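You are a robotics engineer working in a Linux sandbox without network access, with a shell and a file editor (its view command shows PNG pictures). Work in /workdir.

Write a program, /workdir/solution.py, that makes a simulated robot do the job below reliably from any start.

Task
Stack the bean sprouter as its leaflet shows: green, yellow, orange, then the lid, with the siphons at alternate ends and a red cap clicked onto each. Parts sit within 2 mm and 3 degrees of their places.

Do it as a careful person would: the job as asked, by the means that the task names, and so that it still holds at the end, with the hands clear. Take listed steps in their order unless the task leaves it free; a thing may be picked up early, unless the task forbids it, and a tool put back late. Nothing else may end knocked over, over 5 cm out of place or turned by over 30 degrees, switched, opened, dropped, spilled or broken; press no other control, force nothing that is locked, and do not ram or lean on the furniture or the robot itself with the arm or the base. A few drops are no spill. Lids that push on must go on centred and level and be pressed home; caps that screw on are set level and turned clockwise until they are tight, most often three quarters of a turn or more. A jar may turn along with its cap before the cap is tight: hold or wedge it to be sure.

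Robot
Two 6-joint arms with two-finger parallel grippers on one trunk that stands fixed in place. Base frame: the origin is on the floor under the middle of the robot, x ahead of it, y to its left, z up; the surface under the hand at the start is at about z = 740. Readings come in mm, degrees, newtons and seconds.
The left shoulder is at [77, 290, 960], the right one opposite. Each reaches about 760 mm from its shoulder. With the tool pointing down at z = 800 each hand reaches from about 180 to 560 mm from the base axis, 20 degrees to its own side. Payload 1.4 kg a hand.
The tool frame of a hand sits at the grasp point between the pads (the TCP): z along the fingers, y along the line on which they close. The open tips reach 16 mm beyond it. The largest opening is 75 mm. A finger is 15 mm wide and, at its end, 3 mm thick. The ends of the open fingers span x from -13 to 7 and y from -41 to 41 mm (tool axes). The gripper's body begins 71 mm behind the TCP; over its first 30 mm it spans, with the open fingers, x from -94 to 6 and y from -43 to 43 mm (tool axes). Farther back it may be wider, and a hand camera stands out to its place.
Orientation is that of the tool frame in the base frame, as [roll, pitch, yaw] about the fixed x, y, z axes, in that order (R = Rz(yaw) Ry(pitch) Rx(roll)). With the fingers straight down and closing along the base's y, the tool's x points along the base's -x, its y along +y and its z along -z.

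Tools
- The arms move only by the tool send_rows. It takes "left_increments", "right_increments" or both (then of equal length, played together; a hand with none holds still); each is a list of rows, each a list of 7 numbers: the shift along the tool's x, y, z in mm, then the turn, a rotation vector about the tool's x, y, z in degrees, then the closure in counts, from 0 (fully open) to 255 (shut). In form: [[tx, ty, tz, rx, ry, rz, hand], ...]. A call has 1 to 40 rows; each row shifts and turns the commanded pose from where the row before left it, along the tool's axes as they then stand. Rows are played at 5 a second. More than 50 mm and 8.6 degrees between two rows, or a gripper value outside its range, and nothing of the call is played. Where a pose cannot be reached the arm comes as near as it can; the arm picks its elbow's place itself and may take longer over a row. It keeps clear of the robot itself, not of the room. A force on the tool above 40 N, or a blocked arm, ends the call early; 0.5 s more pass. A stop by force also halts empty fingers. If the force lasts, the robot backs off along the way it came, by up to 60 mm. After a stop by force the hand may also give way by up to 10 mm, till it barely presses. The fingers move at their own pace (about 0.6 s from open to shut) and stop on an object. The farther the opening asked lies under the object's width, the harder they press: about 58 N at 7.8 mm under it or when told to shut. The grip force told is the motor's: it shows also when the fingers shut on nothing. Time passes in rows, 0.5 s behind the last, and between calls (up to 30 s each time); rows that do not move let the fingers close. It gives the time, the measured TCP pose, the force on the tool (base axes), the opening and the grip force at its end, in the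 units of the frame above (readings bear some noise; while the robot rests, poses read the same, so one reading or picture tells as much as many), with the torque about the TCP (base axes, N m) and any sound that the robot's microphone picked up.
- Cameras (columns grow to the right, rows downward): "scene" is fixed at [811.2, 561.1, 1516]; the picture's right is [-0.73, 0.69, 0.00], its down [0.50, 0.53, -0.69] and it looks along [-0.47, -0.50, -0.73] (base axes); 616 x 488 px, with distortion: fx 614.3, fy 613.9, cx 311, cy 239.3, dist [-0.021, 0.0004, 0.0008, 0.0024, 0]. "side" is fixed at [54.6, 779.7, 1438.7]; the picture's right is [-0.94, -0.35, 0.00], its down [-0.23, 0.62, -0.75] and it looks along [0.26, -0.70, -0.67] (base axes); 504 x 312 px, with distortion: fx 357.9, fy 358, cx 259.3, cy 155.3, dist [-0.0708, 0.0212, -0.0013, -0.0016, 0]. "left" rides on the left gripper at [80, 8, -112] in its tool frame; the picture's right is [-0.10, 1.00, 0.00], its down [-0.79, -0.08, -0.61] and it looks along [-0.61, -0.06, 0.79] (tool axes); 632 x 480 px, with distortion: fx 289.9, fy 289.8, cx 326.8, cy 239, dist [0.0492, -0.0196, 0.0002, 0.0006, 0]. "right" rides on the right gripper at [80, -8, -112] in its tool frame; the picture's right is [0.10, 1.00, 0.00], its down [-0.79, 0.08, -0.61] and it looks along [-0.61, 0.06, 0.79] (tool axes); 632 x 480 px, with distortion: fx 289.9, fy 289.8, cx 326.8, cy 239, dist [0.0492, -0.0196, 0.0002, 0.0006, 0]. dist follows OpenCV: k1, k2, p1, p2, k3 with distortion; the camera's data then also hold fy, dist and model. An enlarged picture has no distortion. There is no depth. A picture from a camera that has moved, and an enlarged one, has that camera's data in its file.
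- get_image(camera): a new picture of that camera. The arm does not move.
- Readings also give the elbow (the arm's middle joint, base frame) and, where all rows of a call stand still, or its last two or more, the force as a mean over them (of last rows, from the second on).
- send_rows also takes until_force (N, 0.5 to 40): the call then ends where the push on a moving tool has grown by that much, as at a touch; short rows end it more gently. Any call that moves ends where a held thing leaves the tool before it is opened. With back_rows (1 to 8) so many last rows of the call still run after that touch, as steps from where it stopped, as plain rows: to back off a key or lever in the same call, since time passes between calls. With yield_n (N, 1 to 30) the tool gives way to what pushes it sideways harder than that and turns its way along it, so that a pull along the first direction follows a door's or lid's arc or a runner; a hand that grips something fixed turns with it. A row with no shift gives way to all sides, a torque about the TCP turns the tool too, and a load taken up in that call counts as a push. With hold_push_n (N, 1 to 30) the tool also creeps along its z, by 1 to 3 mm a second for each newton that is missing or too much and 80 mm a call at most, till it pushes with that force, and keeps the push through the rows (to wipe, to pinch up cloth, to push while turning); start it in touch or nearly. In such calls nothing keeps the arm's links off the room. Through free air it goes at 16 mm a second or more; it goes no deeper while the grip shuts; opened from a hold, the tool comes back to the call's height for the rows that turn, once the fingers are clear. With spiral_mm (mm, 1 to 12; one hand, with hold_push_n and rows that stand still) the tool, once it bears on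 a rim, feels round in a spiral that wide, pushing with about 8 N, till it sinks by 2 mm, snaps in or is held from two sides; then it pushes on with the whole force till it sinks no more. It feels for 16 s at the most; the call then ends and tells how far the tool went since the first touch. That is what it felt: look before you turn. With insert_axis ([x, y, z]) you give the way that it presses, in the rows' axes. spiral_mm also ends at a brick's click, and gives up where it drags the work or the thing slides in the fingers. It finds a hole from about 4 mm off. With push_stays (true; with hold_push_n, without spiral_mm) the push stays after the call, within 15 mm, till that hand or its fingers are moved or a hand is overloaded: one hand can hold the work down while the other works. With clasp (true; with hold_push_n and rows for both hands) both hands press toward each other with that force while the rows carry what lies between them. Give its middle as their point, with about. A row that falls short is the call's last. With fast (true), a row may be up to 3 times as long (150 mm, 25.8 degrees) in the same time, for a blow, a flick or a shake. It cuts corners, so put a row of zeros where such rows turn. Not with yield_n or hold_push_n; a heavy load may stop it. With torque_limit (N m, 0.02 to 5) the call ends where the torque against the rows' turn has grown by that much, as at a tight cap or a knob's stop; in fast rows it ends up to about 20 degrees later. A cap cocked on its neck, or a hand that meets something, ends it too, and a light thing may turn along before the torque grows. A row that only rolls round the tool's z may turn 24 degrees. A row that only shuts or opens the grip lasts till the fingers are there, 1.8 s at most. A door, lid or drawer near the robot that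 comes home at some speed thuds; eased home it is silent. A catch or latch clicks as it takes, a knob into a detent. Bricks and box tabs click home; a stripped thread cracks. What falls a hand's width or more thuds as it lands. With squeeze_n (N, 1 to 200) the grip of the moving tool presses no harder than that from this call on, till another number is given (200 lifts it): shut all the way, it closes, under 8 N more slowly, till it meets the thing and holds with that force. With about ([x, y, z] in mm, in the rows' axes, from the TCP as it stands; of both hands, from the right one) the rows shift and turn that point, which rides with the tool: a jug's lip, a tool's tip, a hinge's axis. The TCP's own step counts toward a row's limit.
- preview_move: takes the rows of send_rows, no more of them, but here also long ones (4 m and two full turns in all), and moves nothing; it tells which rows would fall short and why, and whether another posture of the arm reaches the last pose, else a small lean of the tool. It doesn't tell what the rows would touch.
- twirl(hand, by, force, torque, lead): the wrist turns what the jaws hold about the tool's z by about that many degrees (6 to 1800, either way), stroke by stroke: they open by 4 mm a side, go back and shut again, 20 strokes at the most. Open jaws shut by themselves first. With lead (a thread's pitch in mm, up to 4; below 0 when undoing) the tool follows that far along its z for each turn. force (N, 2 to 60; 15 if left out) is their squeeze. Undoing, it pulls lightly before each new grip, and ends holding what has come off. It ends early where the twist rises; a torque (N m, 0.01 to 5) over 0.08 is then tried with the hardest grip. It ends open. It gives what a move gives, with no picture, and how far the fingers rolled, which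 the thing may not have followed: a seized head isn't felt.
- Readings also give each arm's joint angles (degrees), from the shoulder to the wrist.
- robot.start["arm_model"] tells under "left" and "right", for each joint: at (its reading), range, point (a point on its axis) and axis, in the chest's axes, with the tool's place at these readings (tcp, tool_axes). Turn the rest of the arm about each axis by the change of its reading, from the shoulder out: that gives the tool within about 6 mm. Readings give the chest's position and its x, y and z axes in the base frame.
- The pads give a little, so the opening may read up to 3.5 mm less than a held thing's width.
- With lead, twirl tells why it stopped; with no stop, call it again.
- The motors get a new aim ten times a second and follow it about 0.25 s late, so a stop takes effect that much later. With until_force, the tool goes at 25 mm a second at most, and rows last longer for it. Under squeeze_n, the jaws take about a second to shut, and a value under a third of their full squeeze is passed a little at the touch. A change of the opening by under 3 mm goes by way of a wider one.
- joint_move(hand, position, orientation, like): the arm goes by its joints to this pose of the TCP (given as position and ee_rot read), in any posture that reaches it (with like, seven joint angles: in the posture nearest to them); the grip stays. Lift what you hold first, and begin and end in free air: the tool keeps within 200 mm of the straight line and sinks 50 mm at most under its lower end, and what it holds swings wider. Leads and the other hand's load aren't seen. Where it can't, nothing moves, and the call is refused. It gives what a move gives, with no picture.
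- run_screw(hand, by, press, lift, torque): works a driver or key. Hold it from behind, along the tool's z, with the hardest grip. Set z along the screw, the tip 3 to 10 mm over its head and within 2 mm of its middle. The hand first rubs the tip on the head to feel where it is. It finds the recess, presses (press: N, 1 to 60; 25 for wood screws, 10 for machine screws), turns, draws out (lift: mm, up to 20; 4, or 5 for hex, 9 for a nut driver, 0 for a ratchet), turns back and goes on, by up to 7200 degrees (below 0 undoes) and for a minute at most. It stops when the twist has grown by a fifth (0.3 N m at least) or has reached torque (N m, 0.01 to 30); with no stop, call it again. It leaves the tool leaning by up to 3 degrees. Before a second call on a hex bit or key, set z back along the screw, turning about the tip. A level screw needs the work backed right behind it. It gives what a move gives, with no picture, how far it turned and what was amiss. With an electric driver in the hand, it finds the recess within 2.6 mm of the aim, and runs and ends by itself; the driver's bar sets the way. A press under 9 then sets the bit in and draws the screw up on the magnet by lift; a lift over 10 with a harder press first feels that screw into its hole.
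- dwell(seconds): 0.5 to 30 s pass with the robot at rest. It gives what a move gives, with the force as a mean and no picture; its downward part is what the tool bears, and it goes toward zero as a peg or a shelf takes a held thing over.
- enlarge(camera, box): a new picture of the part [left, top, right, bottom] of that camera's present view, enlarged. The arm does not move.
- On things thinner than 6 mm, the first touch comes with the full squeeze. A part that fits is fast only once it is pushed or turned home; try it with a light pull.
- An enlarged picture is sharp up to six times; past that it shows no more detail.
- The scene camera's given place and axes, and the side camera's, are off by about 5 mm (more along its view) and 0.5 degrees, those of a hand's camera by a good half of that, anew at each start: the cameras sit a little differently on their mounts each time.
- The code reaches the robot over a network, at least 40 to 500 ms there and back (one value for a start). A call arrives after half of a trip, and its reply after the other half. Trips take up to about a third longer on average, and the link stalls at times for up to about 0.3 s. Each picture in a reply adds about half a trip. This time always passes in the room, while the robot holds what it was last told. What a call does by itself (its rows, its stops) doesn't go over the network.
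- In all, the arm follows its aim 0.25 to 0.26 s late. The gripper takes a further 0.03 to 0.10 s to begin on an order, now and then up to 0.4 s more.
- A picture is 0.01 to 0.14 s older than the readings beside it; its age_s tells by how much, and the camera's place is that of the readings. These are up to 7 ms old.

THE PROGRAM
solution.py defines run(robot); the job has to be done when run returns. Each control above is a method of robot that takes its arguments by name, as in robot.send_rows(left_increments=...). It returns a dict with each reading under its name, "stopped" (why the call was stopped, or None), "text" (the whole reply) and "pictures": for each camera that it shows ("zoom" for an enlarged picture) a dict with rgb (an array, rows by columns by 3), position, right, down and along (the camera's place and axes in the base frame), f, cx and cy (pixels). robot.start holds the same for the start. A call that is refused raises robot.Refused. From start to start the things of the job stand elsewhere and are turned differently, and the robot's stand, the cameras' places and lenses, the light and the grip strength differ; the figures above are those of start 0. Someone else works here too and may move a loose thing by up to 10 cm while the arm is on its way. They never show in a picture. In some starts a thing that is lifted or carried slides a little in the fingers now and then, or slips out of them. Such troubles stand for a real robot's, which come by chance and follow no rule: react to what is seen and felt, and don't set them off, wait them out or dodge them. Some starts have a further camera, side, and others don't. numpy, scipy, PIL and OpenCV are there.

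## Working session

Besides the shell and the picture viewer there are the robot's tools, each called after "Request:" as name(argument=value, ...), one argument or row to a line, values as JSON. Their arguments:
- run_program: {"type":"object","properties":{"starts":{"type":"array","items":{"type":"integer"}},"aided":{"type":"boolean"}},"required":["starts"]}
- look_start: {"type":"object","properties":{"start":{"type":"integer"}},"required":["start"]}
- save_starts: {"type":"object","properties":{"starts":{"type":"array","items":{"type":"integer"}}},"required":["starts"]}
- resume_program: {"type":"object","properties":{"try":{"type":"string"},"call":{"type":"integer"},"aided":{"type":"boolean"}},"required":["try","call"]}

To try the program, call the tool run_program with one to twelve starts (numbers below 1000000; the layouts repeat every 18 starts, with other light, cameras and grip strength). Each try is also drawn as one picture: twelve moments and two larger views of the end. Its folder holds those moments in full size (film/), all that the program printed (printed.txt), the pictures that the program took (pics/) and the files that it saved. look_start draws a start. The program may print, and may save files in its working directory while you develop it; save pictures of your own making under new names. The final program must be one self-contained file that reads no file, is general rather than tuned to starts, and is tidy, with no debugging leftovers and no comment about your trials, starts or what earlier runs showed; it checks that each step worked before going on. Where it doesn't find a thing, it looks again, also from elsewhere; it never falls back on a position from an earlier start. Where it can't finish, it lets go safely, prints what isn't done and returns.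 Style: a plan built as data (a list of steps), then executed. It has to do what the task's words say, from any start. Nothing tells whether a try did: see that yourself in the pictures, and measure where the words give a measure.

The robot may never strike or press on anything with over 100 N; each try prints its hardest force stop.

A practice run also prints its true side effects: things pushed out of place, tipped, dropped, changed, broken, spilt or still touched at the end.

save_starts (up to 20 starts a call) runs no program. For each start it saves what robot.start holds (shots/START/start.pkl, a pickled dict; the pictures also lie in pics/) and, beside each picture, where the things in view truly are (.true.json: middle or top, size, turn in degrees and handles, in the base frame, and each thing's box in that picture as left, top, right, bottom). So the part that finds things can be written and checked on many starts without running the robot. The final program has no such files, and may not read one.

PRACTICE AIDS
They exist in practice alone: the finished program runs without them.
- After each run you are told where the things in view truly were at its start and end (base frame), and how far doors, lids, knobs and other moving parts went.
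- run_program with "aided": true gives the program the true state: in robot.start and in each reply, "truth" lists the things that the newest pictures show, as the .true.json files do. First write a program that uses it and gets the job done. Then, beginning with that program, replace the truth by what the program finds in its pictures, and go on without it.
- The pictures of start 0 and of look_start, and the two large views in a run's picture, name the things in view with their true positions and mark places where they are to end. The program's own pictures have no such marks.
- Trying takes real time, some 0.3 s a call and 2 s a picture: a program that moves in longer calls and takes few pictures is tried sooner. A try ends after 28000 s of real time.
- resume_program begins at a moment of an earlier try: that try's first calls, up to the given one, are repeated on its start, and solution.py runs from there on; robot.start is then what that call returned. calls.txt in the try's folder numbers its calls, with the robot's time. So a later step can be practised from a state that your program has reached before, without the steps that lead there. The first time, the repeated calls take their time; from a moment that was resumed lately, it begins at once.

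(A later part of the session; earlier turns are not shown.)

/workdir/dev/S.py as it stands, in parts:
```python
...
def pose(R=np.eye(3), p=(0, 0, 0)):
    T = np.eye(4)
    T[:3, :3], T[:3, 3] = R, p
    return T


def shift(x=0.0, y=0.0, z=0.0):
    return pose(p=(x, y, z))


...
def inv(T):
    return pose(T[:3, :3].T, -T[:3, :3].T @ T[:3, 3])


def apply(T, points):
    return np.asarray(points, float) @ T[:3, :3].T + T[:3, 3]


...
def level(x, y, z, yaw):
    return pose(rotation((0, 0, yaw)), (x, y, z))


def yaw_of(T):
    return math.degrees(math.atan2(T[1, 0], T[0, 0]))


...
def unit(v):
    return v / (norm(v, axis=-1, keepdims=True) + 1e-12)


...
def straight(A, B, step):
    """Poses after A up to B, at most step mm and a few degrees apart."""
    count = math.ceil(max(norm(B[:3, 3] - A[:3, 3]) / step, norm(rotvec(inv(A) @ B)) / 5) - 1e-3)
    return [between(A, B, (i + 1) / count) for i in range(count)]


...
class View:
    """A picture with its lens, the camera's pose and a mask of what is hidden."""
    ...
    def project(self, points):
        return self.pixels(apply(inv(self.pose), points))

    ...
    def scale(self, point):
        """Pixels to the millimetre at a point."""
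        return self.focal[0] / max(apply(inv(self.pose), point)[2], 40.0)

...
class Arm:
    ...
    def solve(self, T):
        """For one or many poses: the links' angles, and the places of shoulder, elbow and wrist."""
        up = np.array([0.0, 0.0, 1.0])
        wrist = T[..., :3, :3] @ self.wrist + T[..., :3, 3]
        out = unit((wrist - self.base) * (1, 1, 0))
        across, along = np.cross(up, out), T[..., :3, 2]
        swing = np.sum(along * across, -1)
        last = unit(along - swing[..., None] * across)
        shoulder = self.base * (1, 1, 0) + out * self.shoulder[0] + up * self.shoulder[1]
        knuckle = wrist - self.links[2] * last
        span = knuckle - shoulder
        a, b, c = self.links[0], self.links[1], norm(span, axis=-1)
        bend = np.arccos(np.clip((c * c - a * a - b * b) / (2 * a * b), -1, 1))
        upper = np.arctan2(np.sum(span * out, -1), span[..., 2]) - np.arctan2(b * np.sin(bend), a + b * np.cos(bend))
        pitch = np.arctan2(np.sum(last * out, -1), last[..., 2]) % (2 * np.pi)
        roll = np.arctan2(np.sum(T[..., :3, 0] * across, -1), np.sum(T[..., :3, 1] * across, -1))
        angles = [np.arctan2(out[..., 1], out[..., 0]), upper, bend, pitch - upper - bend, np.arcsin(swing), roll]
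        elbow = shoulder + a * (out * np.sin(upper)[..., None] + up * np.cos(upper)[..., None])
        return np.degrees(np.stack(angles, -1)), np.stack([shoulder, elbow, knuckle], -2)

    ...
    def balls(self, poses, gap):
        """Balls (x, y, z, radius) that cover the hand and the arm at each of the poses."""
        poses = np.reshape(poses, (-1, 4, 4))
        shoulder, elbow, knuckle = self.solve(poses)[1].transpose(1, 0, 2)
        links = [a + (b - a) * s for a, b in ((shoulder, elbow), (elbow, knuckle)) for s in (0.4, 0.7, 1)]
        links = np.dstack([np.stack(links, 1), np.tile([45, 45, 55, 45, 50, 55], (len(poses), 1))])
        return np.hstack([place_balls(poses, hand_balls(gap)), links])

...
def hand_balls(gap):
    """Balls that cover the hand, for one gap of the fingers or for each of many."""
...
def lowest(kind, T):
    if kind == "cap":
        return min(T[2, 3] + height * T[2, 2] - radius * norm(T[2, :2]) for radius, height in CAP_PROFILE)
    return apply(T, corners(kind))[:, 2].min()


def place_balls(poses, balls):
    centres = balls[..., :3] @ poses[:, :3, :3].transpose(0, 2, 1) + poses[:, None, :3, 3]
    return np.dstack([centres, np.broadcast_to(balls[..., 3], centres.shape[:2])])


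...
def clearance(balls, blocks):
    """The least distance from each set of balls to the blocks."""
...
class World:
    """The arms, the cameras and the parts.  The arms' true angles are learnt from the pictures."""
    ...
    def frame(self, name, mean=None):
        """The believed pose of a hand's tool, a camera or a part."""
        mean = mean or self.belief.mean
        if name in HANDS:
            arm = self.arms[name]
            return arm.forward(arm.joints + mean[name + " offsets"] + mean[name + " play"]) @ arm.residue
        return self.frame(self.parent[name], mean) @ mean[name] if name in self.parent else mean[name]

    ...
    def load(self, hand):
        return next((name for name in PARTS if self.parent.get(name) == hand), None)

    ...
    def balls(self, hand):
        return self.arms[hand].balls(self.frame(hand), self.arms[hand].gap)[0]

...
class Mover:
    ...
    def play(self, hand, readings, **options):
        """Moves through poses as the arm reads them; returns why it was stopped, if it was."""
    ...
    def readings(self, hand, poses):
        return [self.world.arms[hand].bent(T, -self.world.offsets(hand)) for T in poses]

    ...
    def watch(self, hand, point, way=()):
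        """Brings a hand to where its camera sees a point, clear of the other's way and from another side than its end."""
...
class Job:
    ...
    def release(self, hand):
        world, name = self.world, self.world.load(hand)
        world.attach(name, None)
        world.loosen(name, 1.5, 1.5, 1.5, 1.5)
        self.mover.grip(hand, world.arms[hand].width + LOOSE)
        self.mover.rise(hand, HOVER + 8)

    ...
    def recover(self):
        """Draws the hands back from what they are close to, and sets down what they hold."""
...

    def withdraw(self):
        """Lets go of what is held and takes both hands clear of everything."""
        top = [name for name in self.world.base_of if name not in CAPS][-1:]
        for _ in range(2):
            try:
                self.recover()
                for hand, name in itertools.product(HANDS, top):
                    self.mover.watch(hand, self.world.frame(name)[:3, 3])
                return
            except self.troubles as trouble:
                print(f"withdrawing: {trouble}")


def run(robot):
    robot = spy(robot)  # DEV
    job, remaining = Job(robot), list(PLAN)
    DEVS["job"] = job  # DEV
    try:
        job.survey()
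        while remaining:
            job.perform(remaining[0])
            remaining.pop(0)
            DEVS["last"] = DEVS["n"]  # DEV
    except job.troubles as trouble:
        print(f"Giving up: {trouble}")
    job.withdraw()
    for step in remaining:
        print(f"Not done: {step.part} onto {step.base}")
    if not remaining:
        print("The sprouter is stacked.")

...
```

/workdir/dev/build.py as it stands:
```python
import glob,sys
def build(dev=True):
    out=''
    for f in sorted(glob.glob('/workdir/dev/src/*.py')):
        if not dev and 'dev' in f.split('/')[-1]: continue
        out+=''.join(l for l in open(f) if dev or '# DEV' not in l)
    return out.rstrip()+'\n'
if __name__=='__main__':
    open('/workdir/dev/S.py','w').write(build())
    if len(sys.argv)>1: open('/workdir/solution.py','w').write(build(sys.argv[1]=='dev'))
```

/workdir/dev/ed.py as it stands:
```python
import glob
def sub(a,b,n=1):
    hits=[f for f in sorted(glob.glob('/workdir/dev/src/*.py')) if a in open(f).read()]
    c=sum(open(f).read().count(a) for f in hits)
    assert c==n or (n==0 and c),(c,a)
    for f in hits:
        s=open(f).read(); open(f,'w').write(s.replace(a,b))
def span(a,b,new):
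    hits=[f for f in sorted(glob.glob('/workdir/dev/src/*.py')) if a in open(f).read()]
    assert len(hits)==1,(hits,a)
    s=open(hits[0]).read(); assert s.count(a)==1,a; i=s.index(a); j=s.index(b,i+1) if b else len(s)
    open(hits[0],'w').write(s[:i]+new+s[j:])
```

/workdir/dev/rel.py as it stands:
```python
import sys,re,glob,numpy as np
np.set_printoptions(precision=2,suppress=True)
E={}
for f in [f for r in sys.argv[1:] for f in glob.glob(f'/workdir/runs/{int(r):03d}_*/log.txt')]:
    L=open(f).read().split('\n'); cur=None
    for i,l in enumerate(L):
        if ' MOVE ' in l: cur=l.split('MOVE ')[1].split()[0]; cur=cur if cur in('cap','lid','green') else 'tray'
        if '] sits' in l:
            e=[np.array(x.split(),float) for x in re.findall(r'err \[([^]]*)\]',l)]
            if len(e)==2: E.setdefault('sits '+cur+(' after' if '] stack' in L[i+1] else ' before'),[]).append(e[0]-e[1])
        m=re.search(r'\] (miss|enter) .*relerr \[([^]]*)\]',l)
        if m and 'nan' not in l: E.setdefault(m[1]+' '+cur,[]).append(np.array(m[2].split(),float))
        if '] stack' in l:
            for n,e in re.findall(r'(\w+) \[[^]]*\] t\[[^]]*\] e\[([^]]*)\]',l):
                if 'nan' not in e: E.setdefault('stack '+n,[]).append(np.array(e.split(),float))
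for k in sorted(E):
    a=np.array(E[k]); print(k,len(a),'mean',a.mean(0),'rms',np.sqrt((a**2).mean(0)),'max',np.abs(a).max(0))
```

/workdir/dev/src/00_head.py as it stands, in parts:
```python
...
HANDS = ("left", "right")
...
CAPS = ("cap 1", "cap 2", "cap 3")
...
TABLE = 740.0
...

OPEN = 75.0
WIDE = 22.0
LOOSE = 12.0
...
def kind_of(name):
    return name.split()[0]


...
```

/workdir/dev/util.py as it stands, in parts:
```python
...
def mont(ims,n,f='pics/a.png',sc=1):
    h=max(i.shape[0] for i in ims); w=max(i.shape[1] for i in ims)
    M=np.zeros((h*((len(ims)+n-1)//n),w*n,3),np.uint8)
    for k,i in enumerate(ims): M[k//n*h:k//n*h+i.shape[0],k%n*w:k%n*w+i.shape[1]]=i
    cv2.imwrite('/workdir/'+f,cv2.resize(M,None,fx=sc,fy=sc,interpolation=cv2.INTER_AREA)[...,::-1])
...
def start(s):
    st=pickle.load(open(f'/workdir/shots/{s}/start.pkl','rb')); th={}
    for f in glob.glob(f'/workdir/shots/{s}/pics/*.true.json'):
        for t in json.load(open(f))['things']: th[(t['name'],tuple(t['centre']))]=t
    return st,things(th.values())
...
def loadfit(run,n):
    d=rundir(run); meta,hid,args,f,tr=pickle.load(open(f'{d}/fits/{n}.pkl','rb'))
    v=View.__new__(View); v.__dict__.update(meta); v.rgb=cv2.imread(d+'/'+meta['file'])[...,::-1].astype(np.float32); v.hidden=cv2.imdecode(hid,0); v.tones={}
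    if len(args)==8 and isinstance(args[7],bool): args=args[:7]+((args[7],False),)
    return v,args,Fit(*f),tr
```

```bash
cd /workdir/dev; python3 rel.py 27; W=250 ./sm 27_1 27_3 27_4 | grep -v 'MOVE cap'; for s in 1 2 3 4; do W=200 ./lg 27_$s | grep ' stack ' | tail -1 | sed -E 's/ e\[[^]]*\]//g'; done; n=$(./lg 27_4 | grep blocked | tail -1 | cut -d' ' -f1); ./lg 27_4 $((n-14)) $((n+6)) 'fit#|loosened'
```

```text
enter cap 12 mean [ 0.06 -0.19  0.26] rms [0.33 0.49 0.57] max [0.5 1.2 1.3]
enter green 5 mean [-0.12 -0.06  0.26] rms [0.51 0.41 0.47] max [0.7 0.7 0.7]
enter lid 9 mean [-0.07  0.7  -0.26] rms [0.49 1.42 0.47] max [0.8 2.7 0.9]
enter tray 21 mean [-0.1   0.14  0.4 ] rms [0.45 0.51 0.54] max [0.9 0.8 1. ]
miss cap 23 mean [ 0.11 -0.16  0.53] rms [0.34 0.64 0.61] max [0.8 1.8 1.3]
miss green 9 mean [-0.26 -0.07  0.12] rms [0.53 0.3  0.28] max [0.8 0.6 0.5]
miss lid 14 mean [0.04 0.24 0.16] rms [0.34 0.85 0.38] max [0.7 1.6 0.6]
miss tray 28 mean [-0.13  0.11  0.32] rms [0.42 0.43 0.49] max [0.8 1.  1.1]
sits cap after 12 mean [-0.04 -0.05 -0.01] rms [0.46 0.37 0.03] max [0.8 0.7 0.1]
sits cap before 12 mean [-0.02 -0.02  0.08] rms [0.45 0.38 0.2 ] max [0.8 0.7 0.4]
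sits green after 4 mean [-0.13 -0.1   0.  ] rms [0.44 0.23 0.  ] max [0.6 0.4 0. ]
sits green before 4 mean [ 0.02 -0.08  0.45] rms [0.4  0.26 0.5 ] max [0.7 0.5 0.7]
sits lid after 4 mean [0.13 0.38 0.  ] rms [0.47 0.78 0.  ] max [0.6 1.2 0. ]
sits lid before 4 mean [0.1  0.6  0.05] rms [0.57 1.04 0.31] max [0.7 1.9 0.4]
sits tray after 10 mean [-0.17  0.01  0.  ] rms [0.59 0.43 0.  ] max [0.9 0.7 0. ]
sits tray before 10 mean [-0.27  0.11  0.39] rms [0.68 0.55 0.48] max [1.4 0.8 0.7]
stack green 30 mean [-0.   -0.14] rms [0.45 0.29] max [1.  0.7]
stack lid 4 mean [-0.05 -0.05] rms [0.42 0.41] max [0.6 0.7]
stack orange 13 mean [-0.05 -0.08] rms [0.46 0.46] max [1.1 0.9]
stack yellow 22 mean [-0.2   0.12] rms [0.55 0.31] max [1.  0.8]
== 27_1
33 MOVE green left cost 1.1 lean 10 (0.7 0.7) (-0.6 0.5) E[0 0.3 1.7] S[0.4 0.5 0.3] S[0.6 0 0] 
177 MOVE yellow right cost 1.1 lean 10 (-1.1 1) (-0.1 0.2) E[-0.2 -0.1 1.1] S[0.5 0 0.1] S[0.6 0 0] 
307 MOVE orange left cost 2.2 lean 20 (-1.2 -1) (0.4 -0.1) E[0.7 -0.2 4.2] E[0.8 -0.1 2.6] (-1 0.4) (0 0.3) E[0 0.9 1.8] (-0.5 -0.2) E[0 -0.3 3.5] S[0.6 0.5 0.1] S[0.4 0 0.1] 
476 MOVE lid right cost 1.6 lean 20 (0 1.9) (-0.4 0.1) E[0 -0.9 2.7] (0.3 0.7) E[-0.3 -0.4 1.3] S[0.3 0.2 0.8] S[0.2 0 0] 

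== 27_3
23 MOVE green left cost 0.6 lean 0 (0.5 -0.5) E[0.3 -0.5 2.7] S[0.2 0.7 0.2] S[0.3 0 0.1] 
143 MOVE yellow right cost 1.7 lean 20 (-0.5 -0.2) E[-0.6 -0.2 2] (-0.1 0.1) E[-0.4 0.1 1.5] S[0.5 0.6 0.3] S[0.9 0 0.1] 
258 MOVE orange left cost 2.3 lean 20 (-0.7 -0.2) (0.6 -0.2) E[-0.2 0.8 2] (0.9 -0.3) E[0.9 0.1 1.3] (0 -0.9) E[-0.2 -0.3 1.7] S[0.8 0.4 0] S[0.7 0 0] 
429 MOVE lid left cost 2 lean 20 (-1.1 0.7) (0.4 -0.3) E[1 -0.9 2.8] (-0.1 0.2) E[0.8 -0.5 2.6] (-0.4 0.5) E[0.6 -0.2 2.6] S[0.8 0.4 0.9] S[0.4 0 0] 

== 27_4
19 MOVE green left cost 0.7 lean 0 (-1.5 0.7) (0 0.3) E[0.1 0.3 0.7] S[0.3 0.1 0.3] S[0.2 0 0] 
138 MOVE yellow right cost 2 lean 20 
147 PRINT yellow onto green: yellow not seen where expected 
151 MOVE yellow right cost 1.9 lean 20 (0.4 -1.2) (0.3 0) E[0.6 0.4 1.7] (0.2 -0.6) E[0.7 -0.3 0.7] (-0.5 -0.8) E[-0.2 -0.3 1.5] S[0.6 0.2 0.4] S[0.6 0 0] 
281 MOVE orange left cost 1.1 lean 0 (0.4 0.8) (0.3 -0.3) E[0.8 0.5 1.3] (-0.3 -0.7) E[0 -0.3 3] S[0.7 0.7 0.4] S[0.6 0 0.1] 
364 PRINT cap onto orange: the left hand was stopped: stopped in row 1 (left hand): the arm was blocked (forearm on something outside); the commanded pose is now the measured one 
427 MOVE orange left cost 1.4 lean 0 (-1.6 -0.6) (-0.3 0.3) E[0.1 0.5 2] S[0.7 0.5 0.3] S[0.7 0 0.1] 
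480 MOVE lid right cost 2.7 lean 30 (-0.3 2.8) (-0.5 0.1) E[-0.8 -0.5 1.5] (1 0.8) (1 -0.2) (0.4 0.3) E[0.5 0.2 2.3] S[0.6 0.4 0.1] S[0.4 0 0.2] 

538 stack green [0 -0.2] t[1 0] yellow [0.3 -0.2] t[1 0] orange [-0.2 0.1] t[0 1] lid [-0.3 0.3] t[0 1]
554 stack green [0.1 0] t[0 0] yellow [-0.2 0.2] t[0 0] orange [0.4 -0.2] t[0 0] lid [0 -0.7] t[0 -1]
510 stack green [0.1 -0.2] t[0 0] yellow [0 -0.9] t[1 -1] orange [-0.1 -0.7] t[1 0] lid [-0.5 -0.7] t[0 -1]
561 stack green [0.8 0.1] t[1 0] yellow [0.7 0] t[0 0] orange [-0.1 -0.5] t[0 -1] lid [-0.4 -0.1] t[-1 0]
352 MOVE cap 3 left cost 3 base orange grasp [0 0.1 23.1] lean 10 q [35 38 111 41 94 -25] [32 43 69 65 100 -106] to [497.5 106.2 862.4] off [-0.2 -0.1 0.1 -0.1 -1.7 2.2]
352 watch right 311 dist 378 elev 0.45 frame 0.0
355 route left 33 43
356 rows left 40 [314.9 169.2 814.3] F [-1.6 1 0.9] gap 38.4 
357 rows left 3 [315.5 168.2 802.5] F [-0.4 0.7 0.7] gap 38.4 
359 rows left 3 [313.1 166.6 790.9] F [0.9 0 0.6] gap 38.4 
361 rows left 6 [319.7 159.7 769.8] F [-3.4 2.6 8.8] gap 38.4 
362 rows left 2 [318 160.7 766.3] F [-4.6 4.1 11.9] gap 38.4 
363 rows left 1 [316.8 162.8 765.3] F [-3.2 1.9 11.9] gap 38.4 
364 rows left 1 [325.4 155.8 768.4] F [-1.1 1 5.2] gap 38.4 stopped in row 1 (left hand): the arm was blocked (forearm on something outside); the commanded pose is now th
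364 PRINT cap onto orange: the left hand was stopped: stopped in row 1 (left hand): the arm was blocked (forearm on something outside); the commanded pose is now the meas
365 rows left 1 [327.6 154.9 769] F [0.4 0.1 1.2] gap 38.4 
366 rows left 5 [325.1 156.2 804.1] F [0.1 -0.1 -1.2] gap 38.4 
369 MOVE cap 3 left cost 3.6 base orange grasp [0 0.1 23.1] lean 10 q [40 34 118 35 98 -50] [32 43 69 65 100 -106] to [497.5 106.2 862.4] off [-0.4 0.1 0.1 -0.2 -1.2 2.1]
369 watch right 311 dist 378 elev 0.45 frame 0.0
```

```bash
cd /workdir/dev; ./lg 27_4 357 369 'rows|loosened' | cut -c1-150 | grep -E 'fit#' | head -12; sed -n '352,369p' ../runs/027_start4/calls.txt | tr '\n' ';'; ls ../runs/027_start4/film | tr '\n' ' '
```

```text
358 fit#706 left cap sup 1.00 seen 1.00 sur 1.2 sc 7.7 d [-2.2 -1.4 1.6 -0.3 0.3 0] true [310 168 750] 115 tilt 0 err [-1.5 -5.8 1.5]
360 fit#707 left cap sup 0.98 seen 1.00 sur 1 sc 7.6 d [-0.7 -0.9 0.4 -0.2 0 0] true [310 168 750] 115 tilt 0 err [0 -5.4 0.2]
367 fit#708 left cap sup 1.00 seen 1.00 sur 0.6 sc 1.6 d [0.6 -0.8 -0.9 -0.1 -0.1 0] true [310 168 750] 115 tilt 0 err [1.3 -5.3 -1]
368 fit#709 right orange sup 0.85 seen 1.00 sur 1.4 sc 0.9 d [0 -1.8 -0.3 -0.2 0 0] true [476 77 872] 58 tilt 0 err [-0.2 -6.8 0.1]
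368 fit#710 right orange sup 0.87 seen 1.00 sur 0.9 sc 0.9 d [-0.4 -0.4 0.3 0 0.1 0.2] true [476 77 872] 58 tilt 0 err [-1.5 -6.5 0.7]
368 fit#711 right orange sup 0.87 seen 1.00 sur 0.4 sc 0.9 d [-0.7 -0.6 0.4 0.1 0.2 0.5] true [476 77 872] 58 tilt 0 err [-1.5 -6.7 0.7]
369 fit#712 scene orange sup 0.46 seen 1.00 sur 2.5 sc 0.7 d [-0.8 -1.8 7.3 0.1 0 0] true [476 77 872] 58 tilt 0 err [-0.5 -7.6 7.6]
369 fit#713 scene lid sup 1.00 seen 0.32 sur 0.3 sc 0.6 d [-0.2 0.2 -1 0 0 0] true [333 -172 756] -109 tilt 0 err [-2.6 -5.9 -0.9]
369 fit#714 scene orange sup 0.62 seen 1.00 sur 0.6 sc 0.7 d [-0.2 -2.6 1.2 0 0 0.6] true [476 77 872] 58 tilt 0 err [0.5 -7.5 1.6]
352 346.6 s get_image;353 347.2 s preview_move;354 347.4 s preview_move;355 347.6 s preview_move;356 356.3 s send_rows;357 357.5 s send_rows;358 357.6 s enlarge;359 359.0 s send_rows;360 359.1 s enlarge;361 361.1 s send_rows;362 362.2 s send_rows;363 363.1 s send_rows;364 364.1 s send_rows;365 365.0 s send_rows;366 366.6 s send_rows;367 366.8 s get_image;368 367.0 s get_image;369 367.5 s get_image;00_0s.png 01_17s.png 02_59s.png 03_85s.png 04_129s.png 05_161s.png 06_222s.png 07_276s.png 08_365s.png 09_424s.png 10_531s.png 11_565s.png 
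```

```bash
cd /workdir/dev; python3 - <<'EOF'
from util import *
im=cv2.imread('../runs/027_start4/film/08_365s.png'); print(im.shape)
cv2.imwrite('../pics/a.png',cv2.resize(im[120:440,150:550],None,fx=2.5,fy=2.5,interpolation=cv2.INTER_CUBIC))
st,th=start(4); w=World(st); v,a,f,tr=loadfit('27_4',707); T=shift(z=-24)@v.pose@inv(w.belief.mean['left camera'])
O=level(476-.5,77-6,850,58); bl=[(O@shift(z=-33),np.array([75,55,77.]))]
B=w.arms['left'].balls(T,38)[0]; d=clearance(B[:,None],bl)
print(T[:3,3],yaw_of(T))
for i in np.argsort(d)[:6]: print(d[i].round(),apply(inv(T),B[i,:3]).round(),B[i].round())
print('rim in tool',apply(inv(T)@O,[(x,55,44) for x in range(-75,76,30)]).round().tolist()); print(w.arms['left'].wrist,w.arms['left'].links)
EOF
```

```text
(400, 640, 3)
[311.83 160.47 760.66] 119.85139389033758
12.0 [-78.  30. -80.] [383.  97. 826.  25.]
15.0 [ -44.    0. -175.] [349.  96. 925.  58.]
17.0 [-84.  31. -62.] [385.  95. 807.  17.]
38.0 [ -44.    0. -125.] [344. 104. 876.  36.]
40.0 [-78. -30. -80.] [331.  67. 826.  25.]
41.0 [-58.  32. -48.] [372. 120. 798.  17.]
rim in tool [[-120.0, 5.0, -157.0], [-106.0, 32.0, -155.0], [-92.0, 58.0, -152.0], [-78.0, 85.0, -150.0], [-64.0, 111.0, -147.0], [-50.0, 137.0, -145.0]]
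[ -44.      0.01 -166.3 ] [264.01 252.19  73.97]
```

View /workdir/pics/a.png

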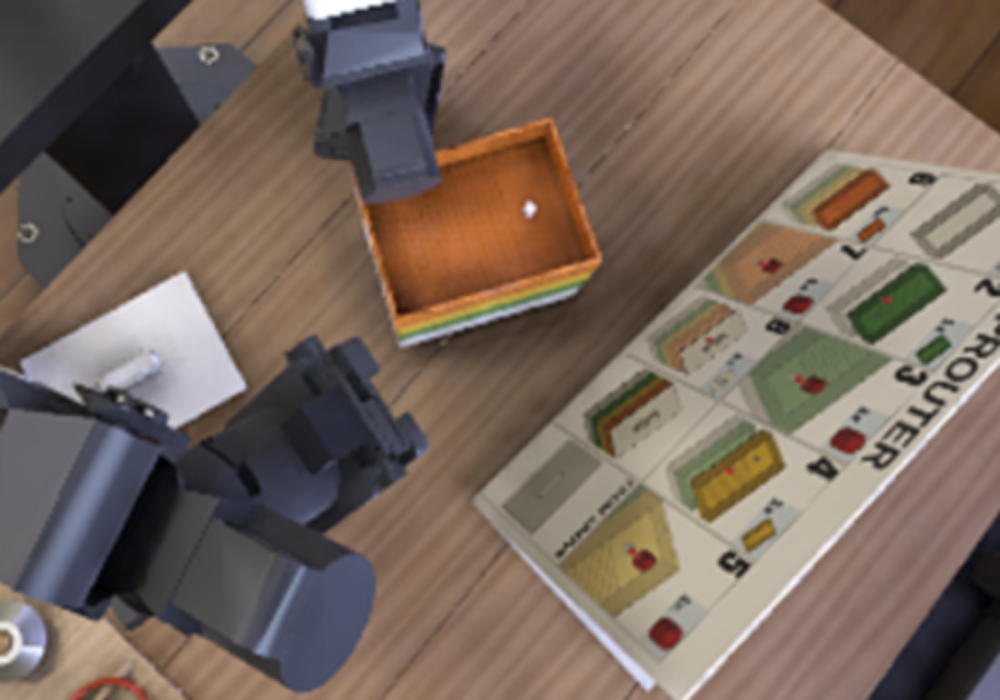

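```bash
cd /workdir/dev; python3 - <<'EOF'
from ed import *
sub('''np.stack([shoulder, elbow, knuckle], -2)''','''np.stack([shoulder, elbow, knuckle, wrist, motor], -2)''')
sub('''        return np.degrees(np.stack(angles, -1)),''','''        motor = wrist + WRIST_MOTOR * np.cross(last, across)
        return np.degrees(np.stack(angles, -1)),''')
sub('''the links' angles, and the places of shoulder, elbow and wrist."""''','''the links' angles, and the places of the joints and of the wrist motor's end."""''')
span('''        shoulder, elbow, knuckle = self.solve(poses)''','''        return np.hstack([place_balls(poses, hand_balls(gap)), links])''',
'''        shoulder, elbow, knuckle, wrist, motor = self.solve(poses)[1].transpose(1, 0, 2)
        links = [a + (b - a) * s for a, b in ((shoulder, elbow), (elbow, knuckle), (wrist, motor)) for s in (0.4, 0.7, 1)]
        links = np.dstack([np.stack(links, 1), np.tile([45, 45, 55, 45, 50, 55, 38, 38, 38], (len(poses), 1))])
''')
sub('OPEN = 75.0\n','WRIST_MOTOR = 80.0\nOPEN = 75.0\n')
EOF
python3 build.py; cat > ov.py <<'EOF'
from util import *
import re
ims=[]
def add(v,arm,T,gap):
    B=arm.balls(T,gap)[0]; k=3; im=cv2.resize(v.rgb.astype(np.uint8),None,fx=k,fy=k,interpolation=cv2.INTER_CUBIC); im=(255*(im/255)**.6).astype(np.uint8)
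    m=np.zeros(im.shape[:2],np.uint8)
    for b in B: cv2.circle(m,tuple((v.project(b[:3])*k+1).astype(int)),int(b[3]*v.scale(b[:3])*k),255,-1)
    cv2.drawContours(im,cv2.findContours(m,cv2.RETR_LIST,cv2.CHAIN_APPROX_NONE)[0],-1,(255,255,0),1)
    J=arm.solve(T)[1]; P=(v.project(J)*k+1).astype(np.int32); cv2.polylines(im,[P],False,(255,0,0),1)
    c=P[3]; r=int(220*v.scale(J[3])*k); im=cv2.getRectSubPix(im,(2*r,2*r),tuple(map(float,c))); ims.append(cv2.resize(im,(430,430),interpolation=cv2.INTER_AREA))
C=[]
for s in range(18):
    st,th=start(s); w=World(st)
    for c in ('scene','side'):
        if c not in st['pictures']: continue
        v=View(st['pictures'][c])
        for h,arm in w.arms.items():
            J=arm.solve(arm.reading)[1]; p=v.project(np.vstack([J[2:],arm.reading[:3,3]]))
            if (p>35).all() and (p<v.size-35).all(): C.append((abs(unit(v.pose[:3,3]-J[3])@unit(np.cross(J[2]-J[3],J[4]-J[3]))),s,c,h,v,arm))
C.sort(key=lambda c:-c[0]); print([(round(c[0],2),*c[1:4]) for c in C][:12],len(C))
for c in C[:4]+C[-2:]: add(c[4],c[5],c[5].reading,75)
mont(ims,3)
EOF
python3 ov.py
```

```text
[(np.float64(0.7), 7, 'side', 'right'), (np.float64(0.6), 6, 'side', 'right'), (np.float64(0.56), 15, 'scene', 'right'), (np.float64(0.51), 8, 'scene', 'right'), (np.float64(0.44), 5, 'side', 'left'), (np.float64(0.42), 1, 'scene', 'left'), (np.float64(0.41), 2, 'side', 'left'), (np.float64(0.4), 11, 'side', 'right'), (np.float64(0.36), 1, 'scene', 'right'), (np.float64(0.29), 4, 'scene', 'right'), (np.float64(0.26), 17, 'scene', 'left'), (np.float64(0.25), 17, 'scene', 'right')] 24
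```

View /workdir/pics/a.png

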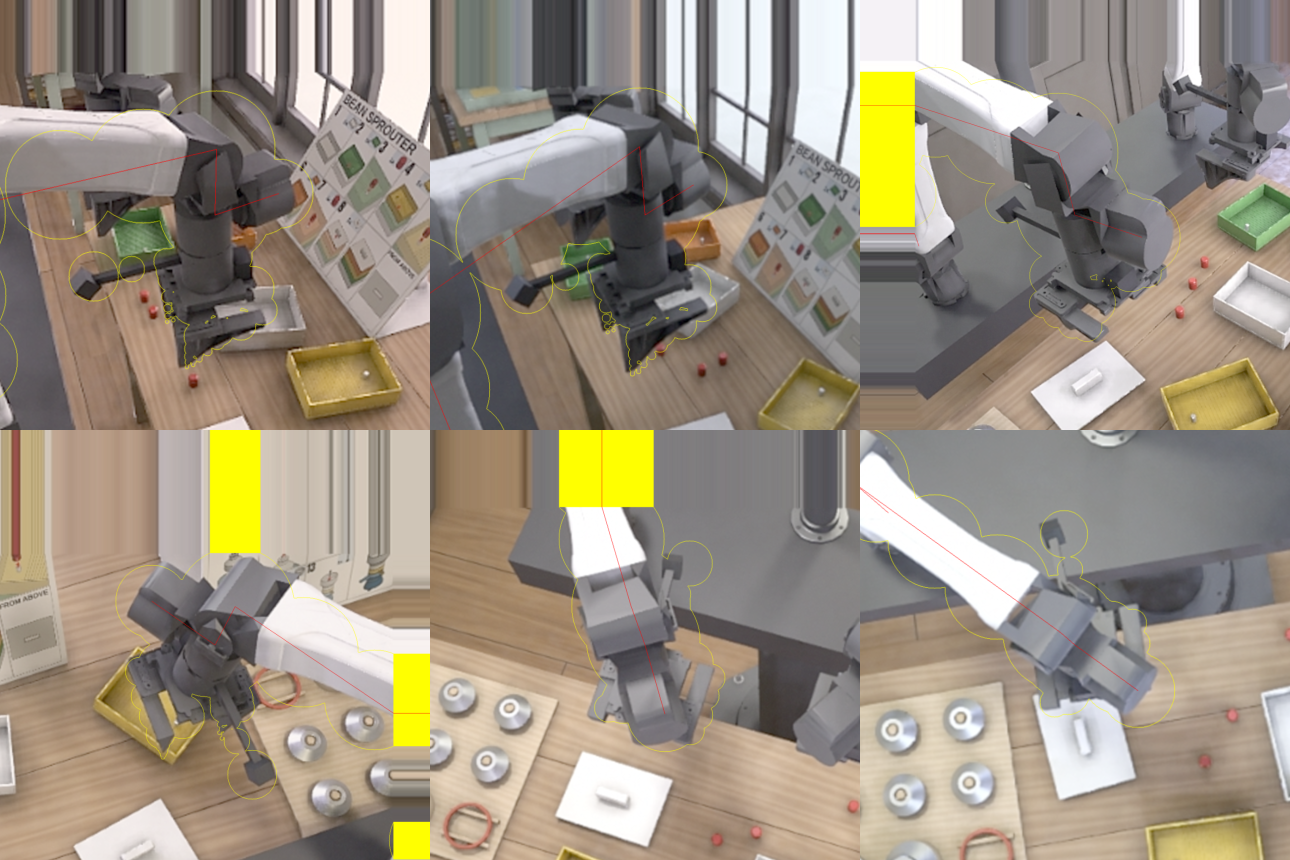

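```bash
cd /workdir/dev; python3 pl.py 0; time python3 kin.py 1 4
```

```text
0/0: gL0.7 cL1.5 yR1.1 cL1.4 oL2.1 cR2.3 lL1.8 2s
1/0: gL1.1 cR2.9 yR1.1 cR2.0 oL2.2 cR3.1 lR1.6 1s
2/0: gL1.4 cL2.3 yR4.8 cL4.3 oL2.9 cL2.8 lL4.4 1s
3/0: gL0.6 cL1.6 yL1.4 cL1.4 oL2.3 cL2.2 lL1.8 2s
4/0: gL0.7 cL1.6 yR2.5 cL1.7 oL1.0 cL2.5 lL2.8 2s
5/0: gL1.0 cL3.2 yL1.7 cL1.4 oL1.5 cL2.0 lL1.3 2s
6/0: gL1.1 cL1.8 yR3.8 cL4.3 oL5.0> oL1.6 cL3.0 lL4.9 6s
7/0: gL2.3 cR1.6 yR1.3 cR3.0 oL3.5 cR2.5 lR2.6 1s
8/0: gL0.7 cL1.4 yL1.2 cL1.4 oL0.7 cL1.6 lL1.8 2s
9/0: gL0.6 cL1.3 yL0.9 cL1.6 oL1.0 cL3.3 lL1.0 2s
10/0: gL0.7 cL2.1 yR1.2 cL2.7 oL1.5 cL1.7 lL1.8 2s
11/0: gL0.9 cL2.4 yL5.2 cL2.2 oL6.2> oL1.0 cL3.1 lL2.9 7s
12/0: gL0.7 cL6.0 yL1.5 cL3.4 oL2.5 cL2.6 lL3.2 1s
13/0: gL0.6 cL1.5 yL5.7 cL1.7 oL2.8 cL1.6 lL1.2 2s
14/0: gL0.7 cL1.5 yR1.9 cL1.6 oL1.8 cL1.6 lL1.8 2s
15/0: gL0.7 cL1.6 yR2.2 cL2.5 oL1.1 cL1.9 lR2.7 2s
16/0: gL0.6 cL5.0 yL1.0 cL1.9 oL0.8 cL3.7 lL0.9 2s
17/0: gL0.7 cR1.6 yR1.8 cR3.2 oL1.1 cR6.4 lR1.7 2s
54 runs 17/3 gL1 ~ cR3 yR1 cR3 ~ oL1 cL14> cL3> cR2 ~ lR1 19s
real	5m11.565s
user	10m11.914s
sys	0m0.389s
```

```bash
cd /workdir/dev; for f in ../runs/0{1,2}*/log.txt; do grep -H "left the tool" $f | sed -E 's/\.\.\/runs\///; s/\/log.txt//; s/ [0-9]+s [0-9]+r\] +/ /; s/F \[.*gap/gap/' | cut -c1-120; done
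python3 - <<'EOF'
from ed import *
span('    def withdraw(self):','def run(robot):',
'''    def withdraw(self):
        """Lets go of what is held and takes both hands clear of everything."""
        top = [name for name in self.world.base_of if name not in CAPS][-1:]
        for count in range(3):
            try:
                for hand in filter(self.world.load, HANDS) if count else ():
                    self.abandon(hand)
                self.recover()
                for hand, name in itertools.product(HANDS, top):
                    self.mover.watch(hand, self.world.frame(name)[:3, 3])
                return
            except self.troubles as trouble:
                print(f"withdrawing: {trouble}")

    def abandon(self, hand):
        """Lowers a load that can't be taken back until it rests on something, and lets go."""
        now, name = self.world.frame(hand), self.world.load(hand)
        down = shift(z=TABLE - lowest(kind_of(name), self.world.frame(name))) @ now
        self.mover.play(hand, self.mover.readings(hand, straight(now, down, 5)), until_force=8)
        self.release(hand)


''')
EOF
python3 build.py dev
```

```text
011_start0:[123 rows left 9 [254.  103.  818.8] gap 0.4 stopped in row 9 (left hand): the held thing left the tool; the 
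019_start1:[246 rows left 23 [496.7 115.6 911. ] gap 0.1 stopped in row 10 (left hand): the held thing left the tool; th
020_start1:[316 rows right 27 [ 274.  -170.8  873.1] gap 0.0 stopped in row 10 (right hand): the held thing left the too
022_start10:[229 rows left 16 [362.7  26.4 916.3] gap 0.2 stopped in row 11 (left hand): the held thing left the tool; t
023_start6:[42 rows right 7 [566.7 -76.4 883.9] gap 75.1 stopped in row 1 (left hand): the held thing left the tool; the
024_start13:[39 rows left 10 [374.1  75.6 779.2] gap 0.2 stopped in row 3 (left hand): the held thing left the tool; the
024_start13:[342 rows right 28 [560.9 -75.3 947.5] gap 27.6 stopped in row 1 (left hand): the held thing left the tool; 
024_start13:[506 rows right 13 [ 456.5 -123.2  948.6] gap 27.6 stopped in row 1 (left hand): the held thing left the too
025_start10:[210 rows left 16 [344.4  21.5 910.7] gap 0.2 stopped in row 10 (left hand): the held thing left the tool; t
026_start0:[294 rows right 10 [ 454.1 -126.5 1005. ] gap 15.3 stopped in row 1 (left hand): the held thing left the tool
026_start11:[203 rows left 40 [430.7 170.7 886.5] gap 0.1 stopped in row 11 (left hand): the held thing left the tool; t
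026_start11:[621 rows left 9 [423.4 -76.2 812.9] gap 0.0 stopped in row 9 (left hand): the held thing left the tool; the
```

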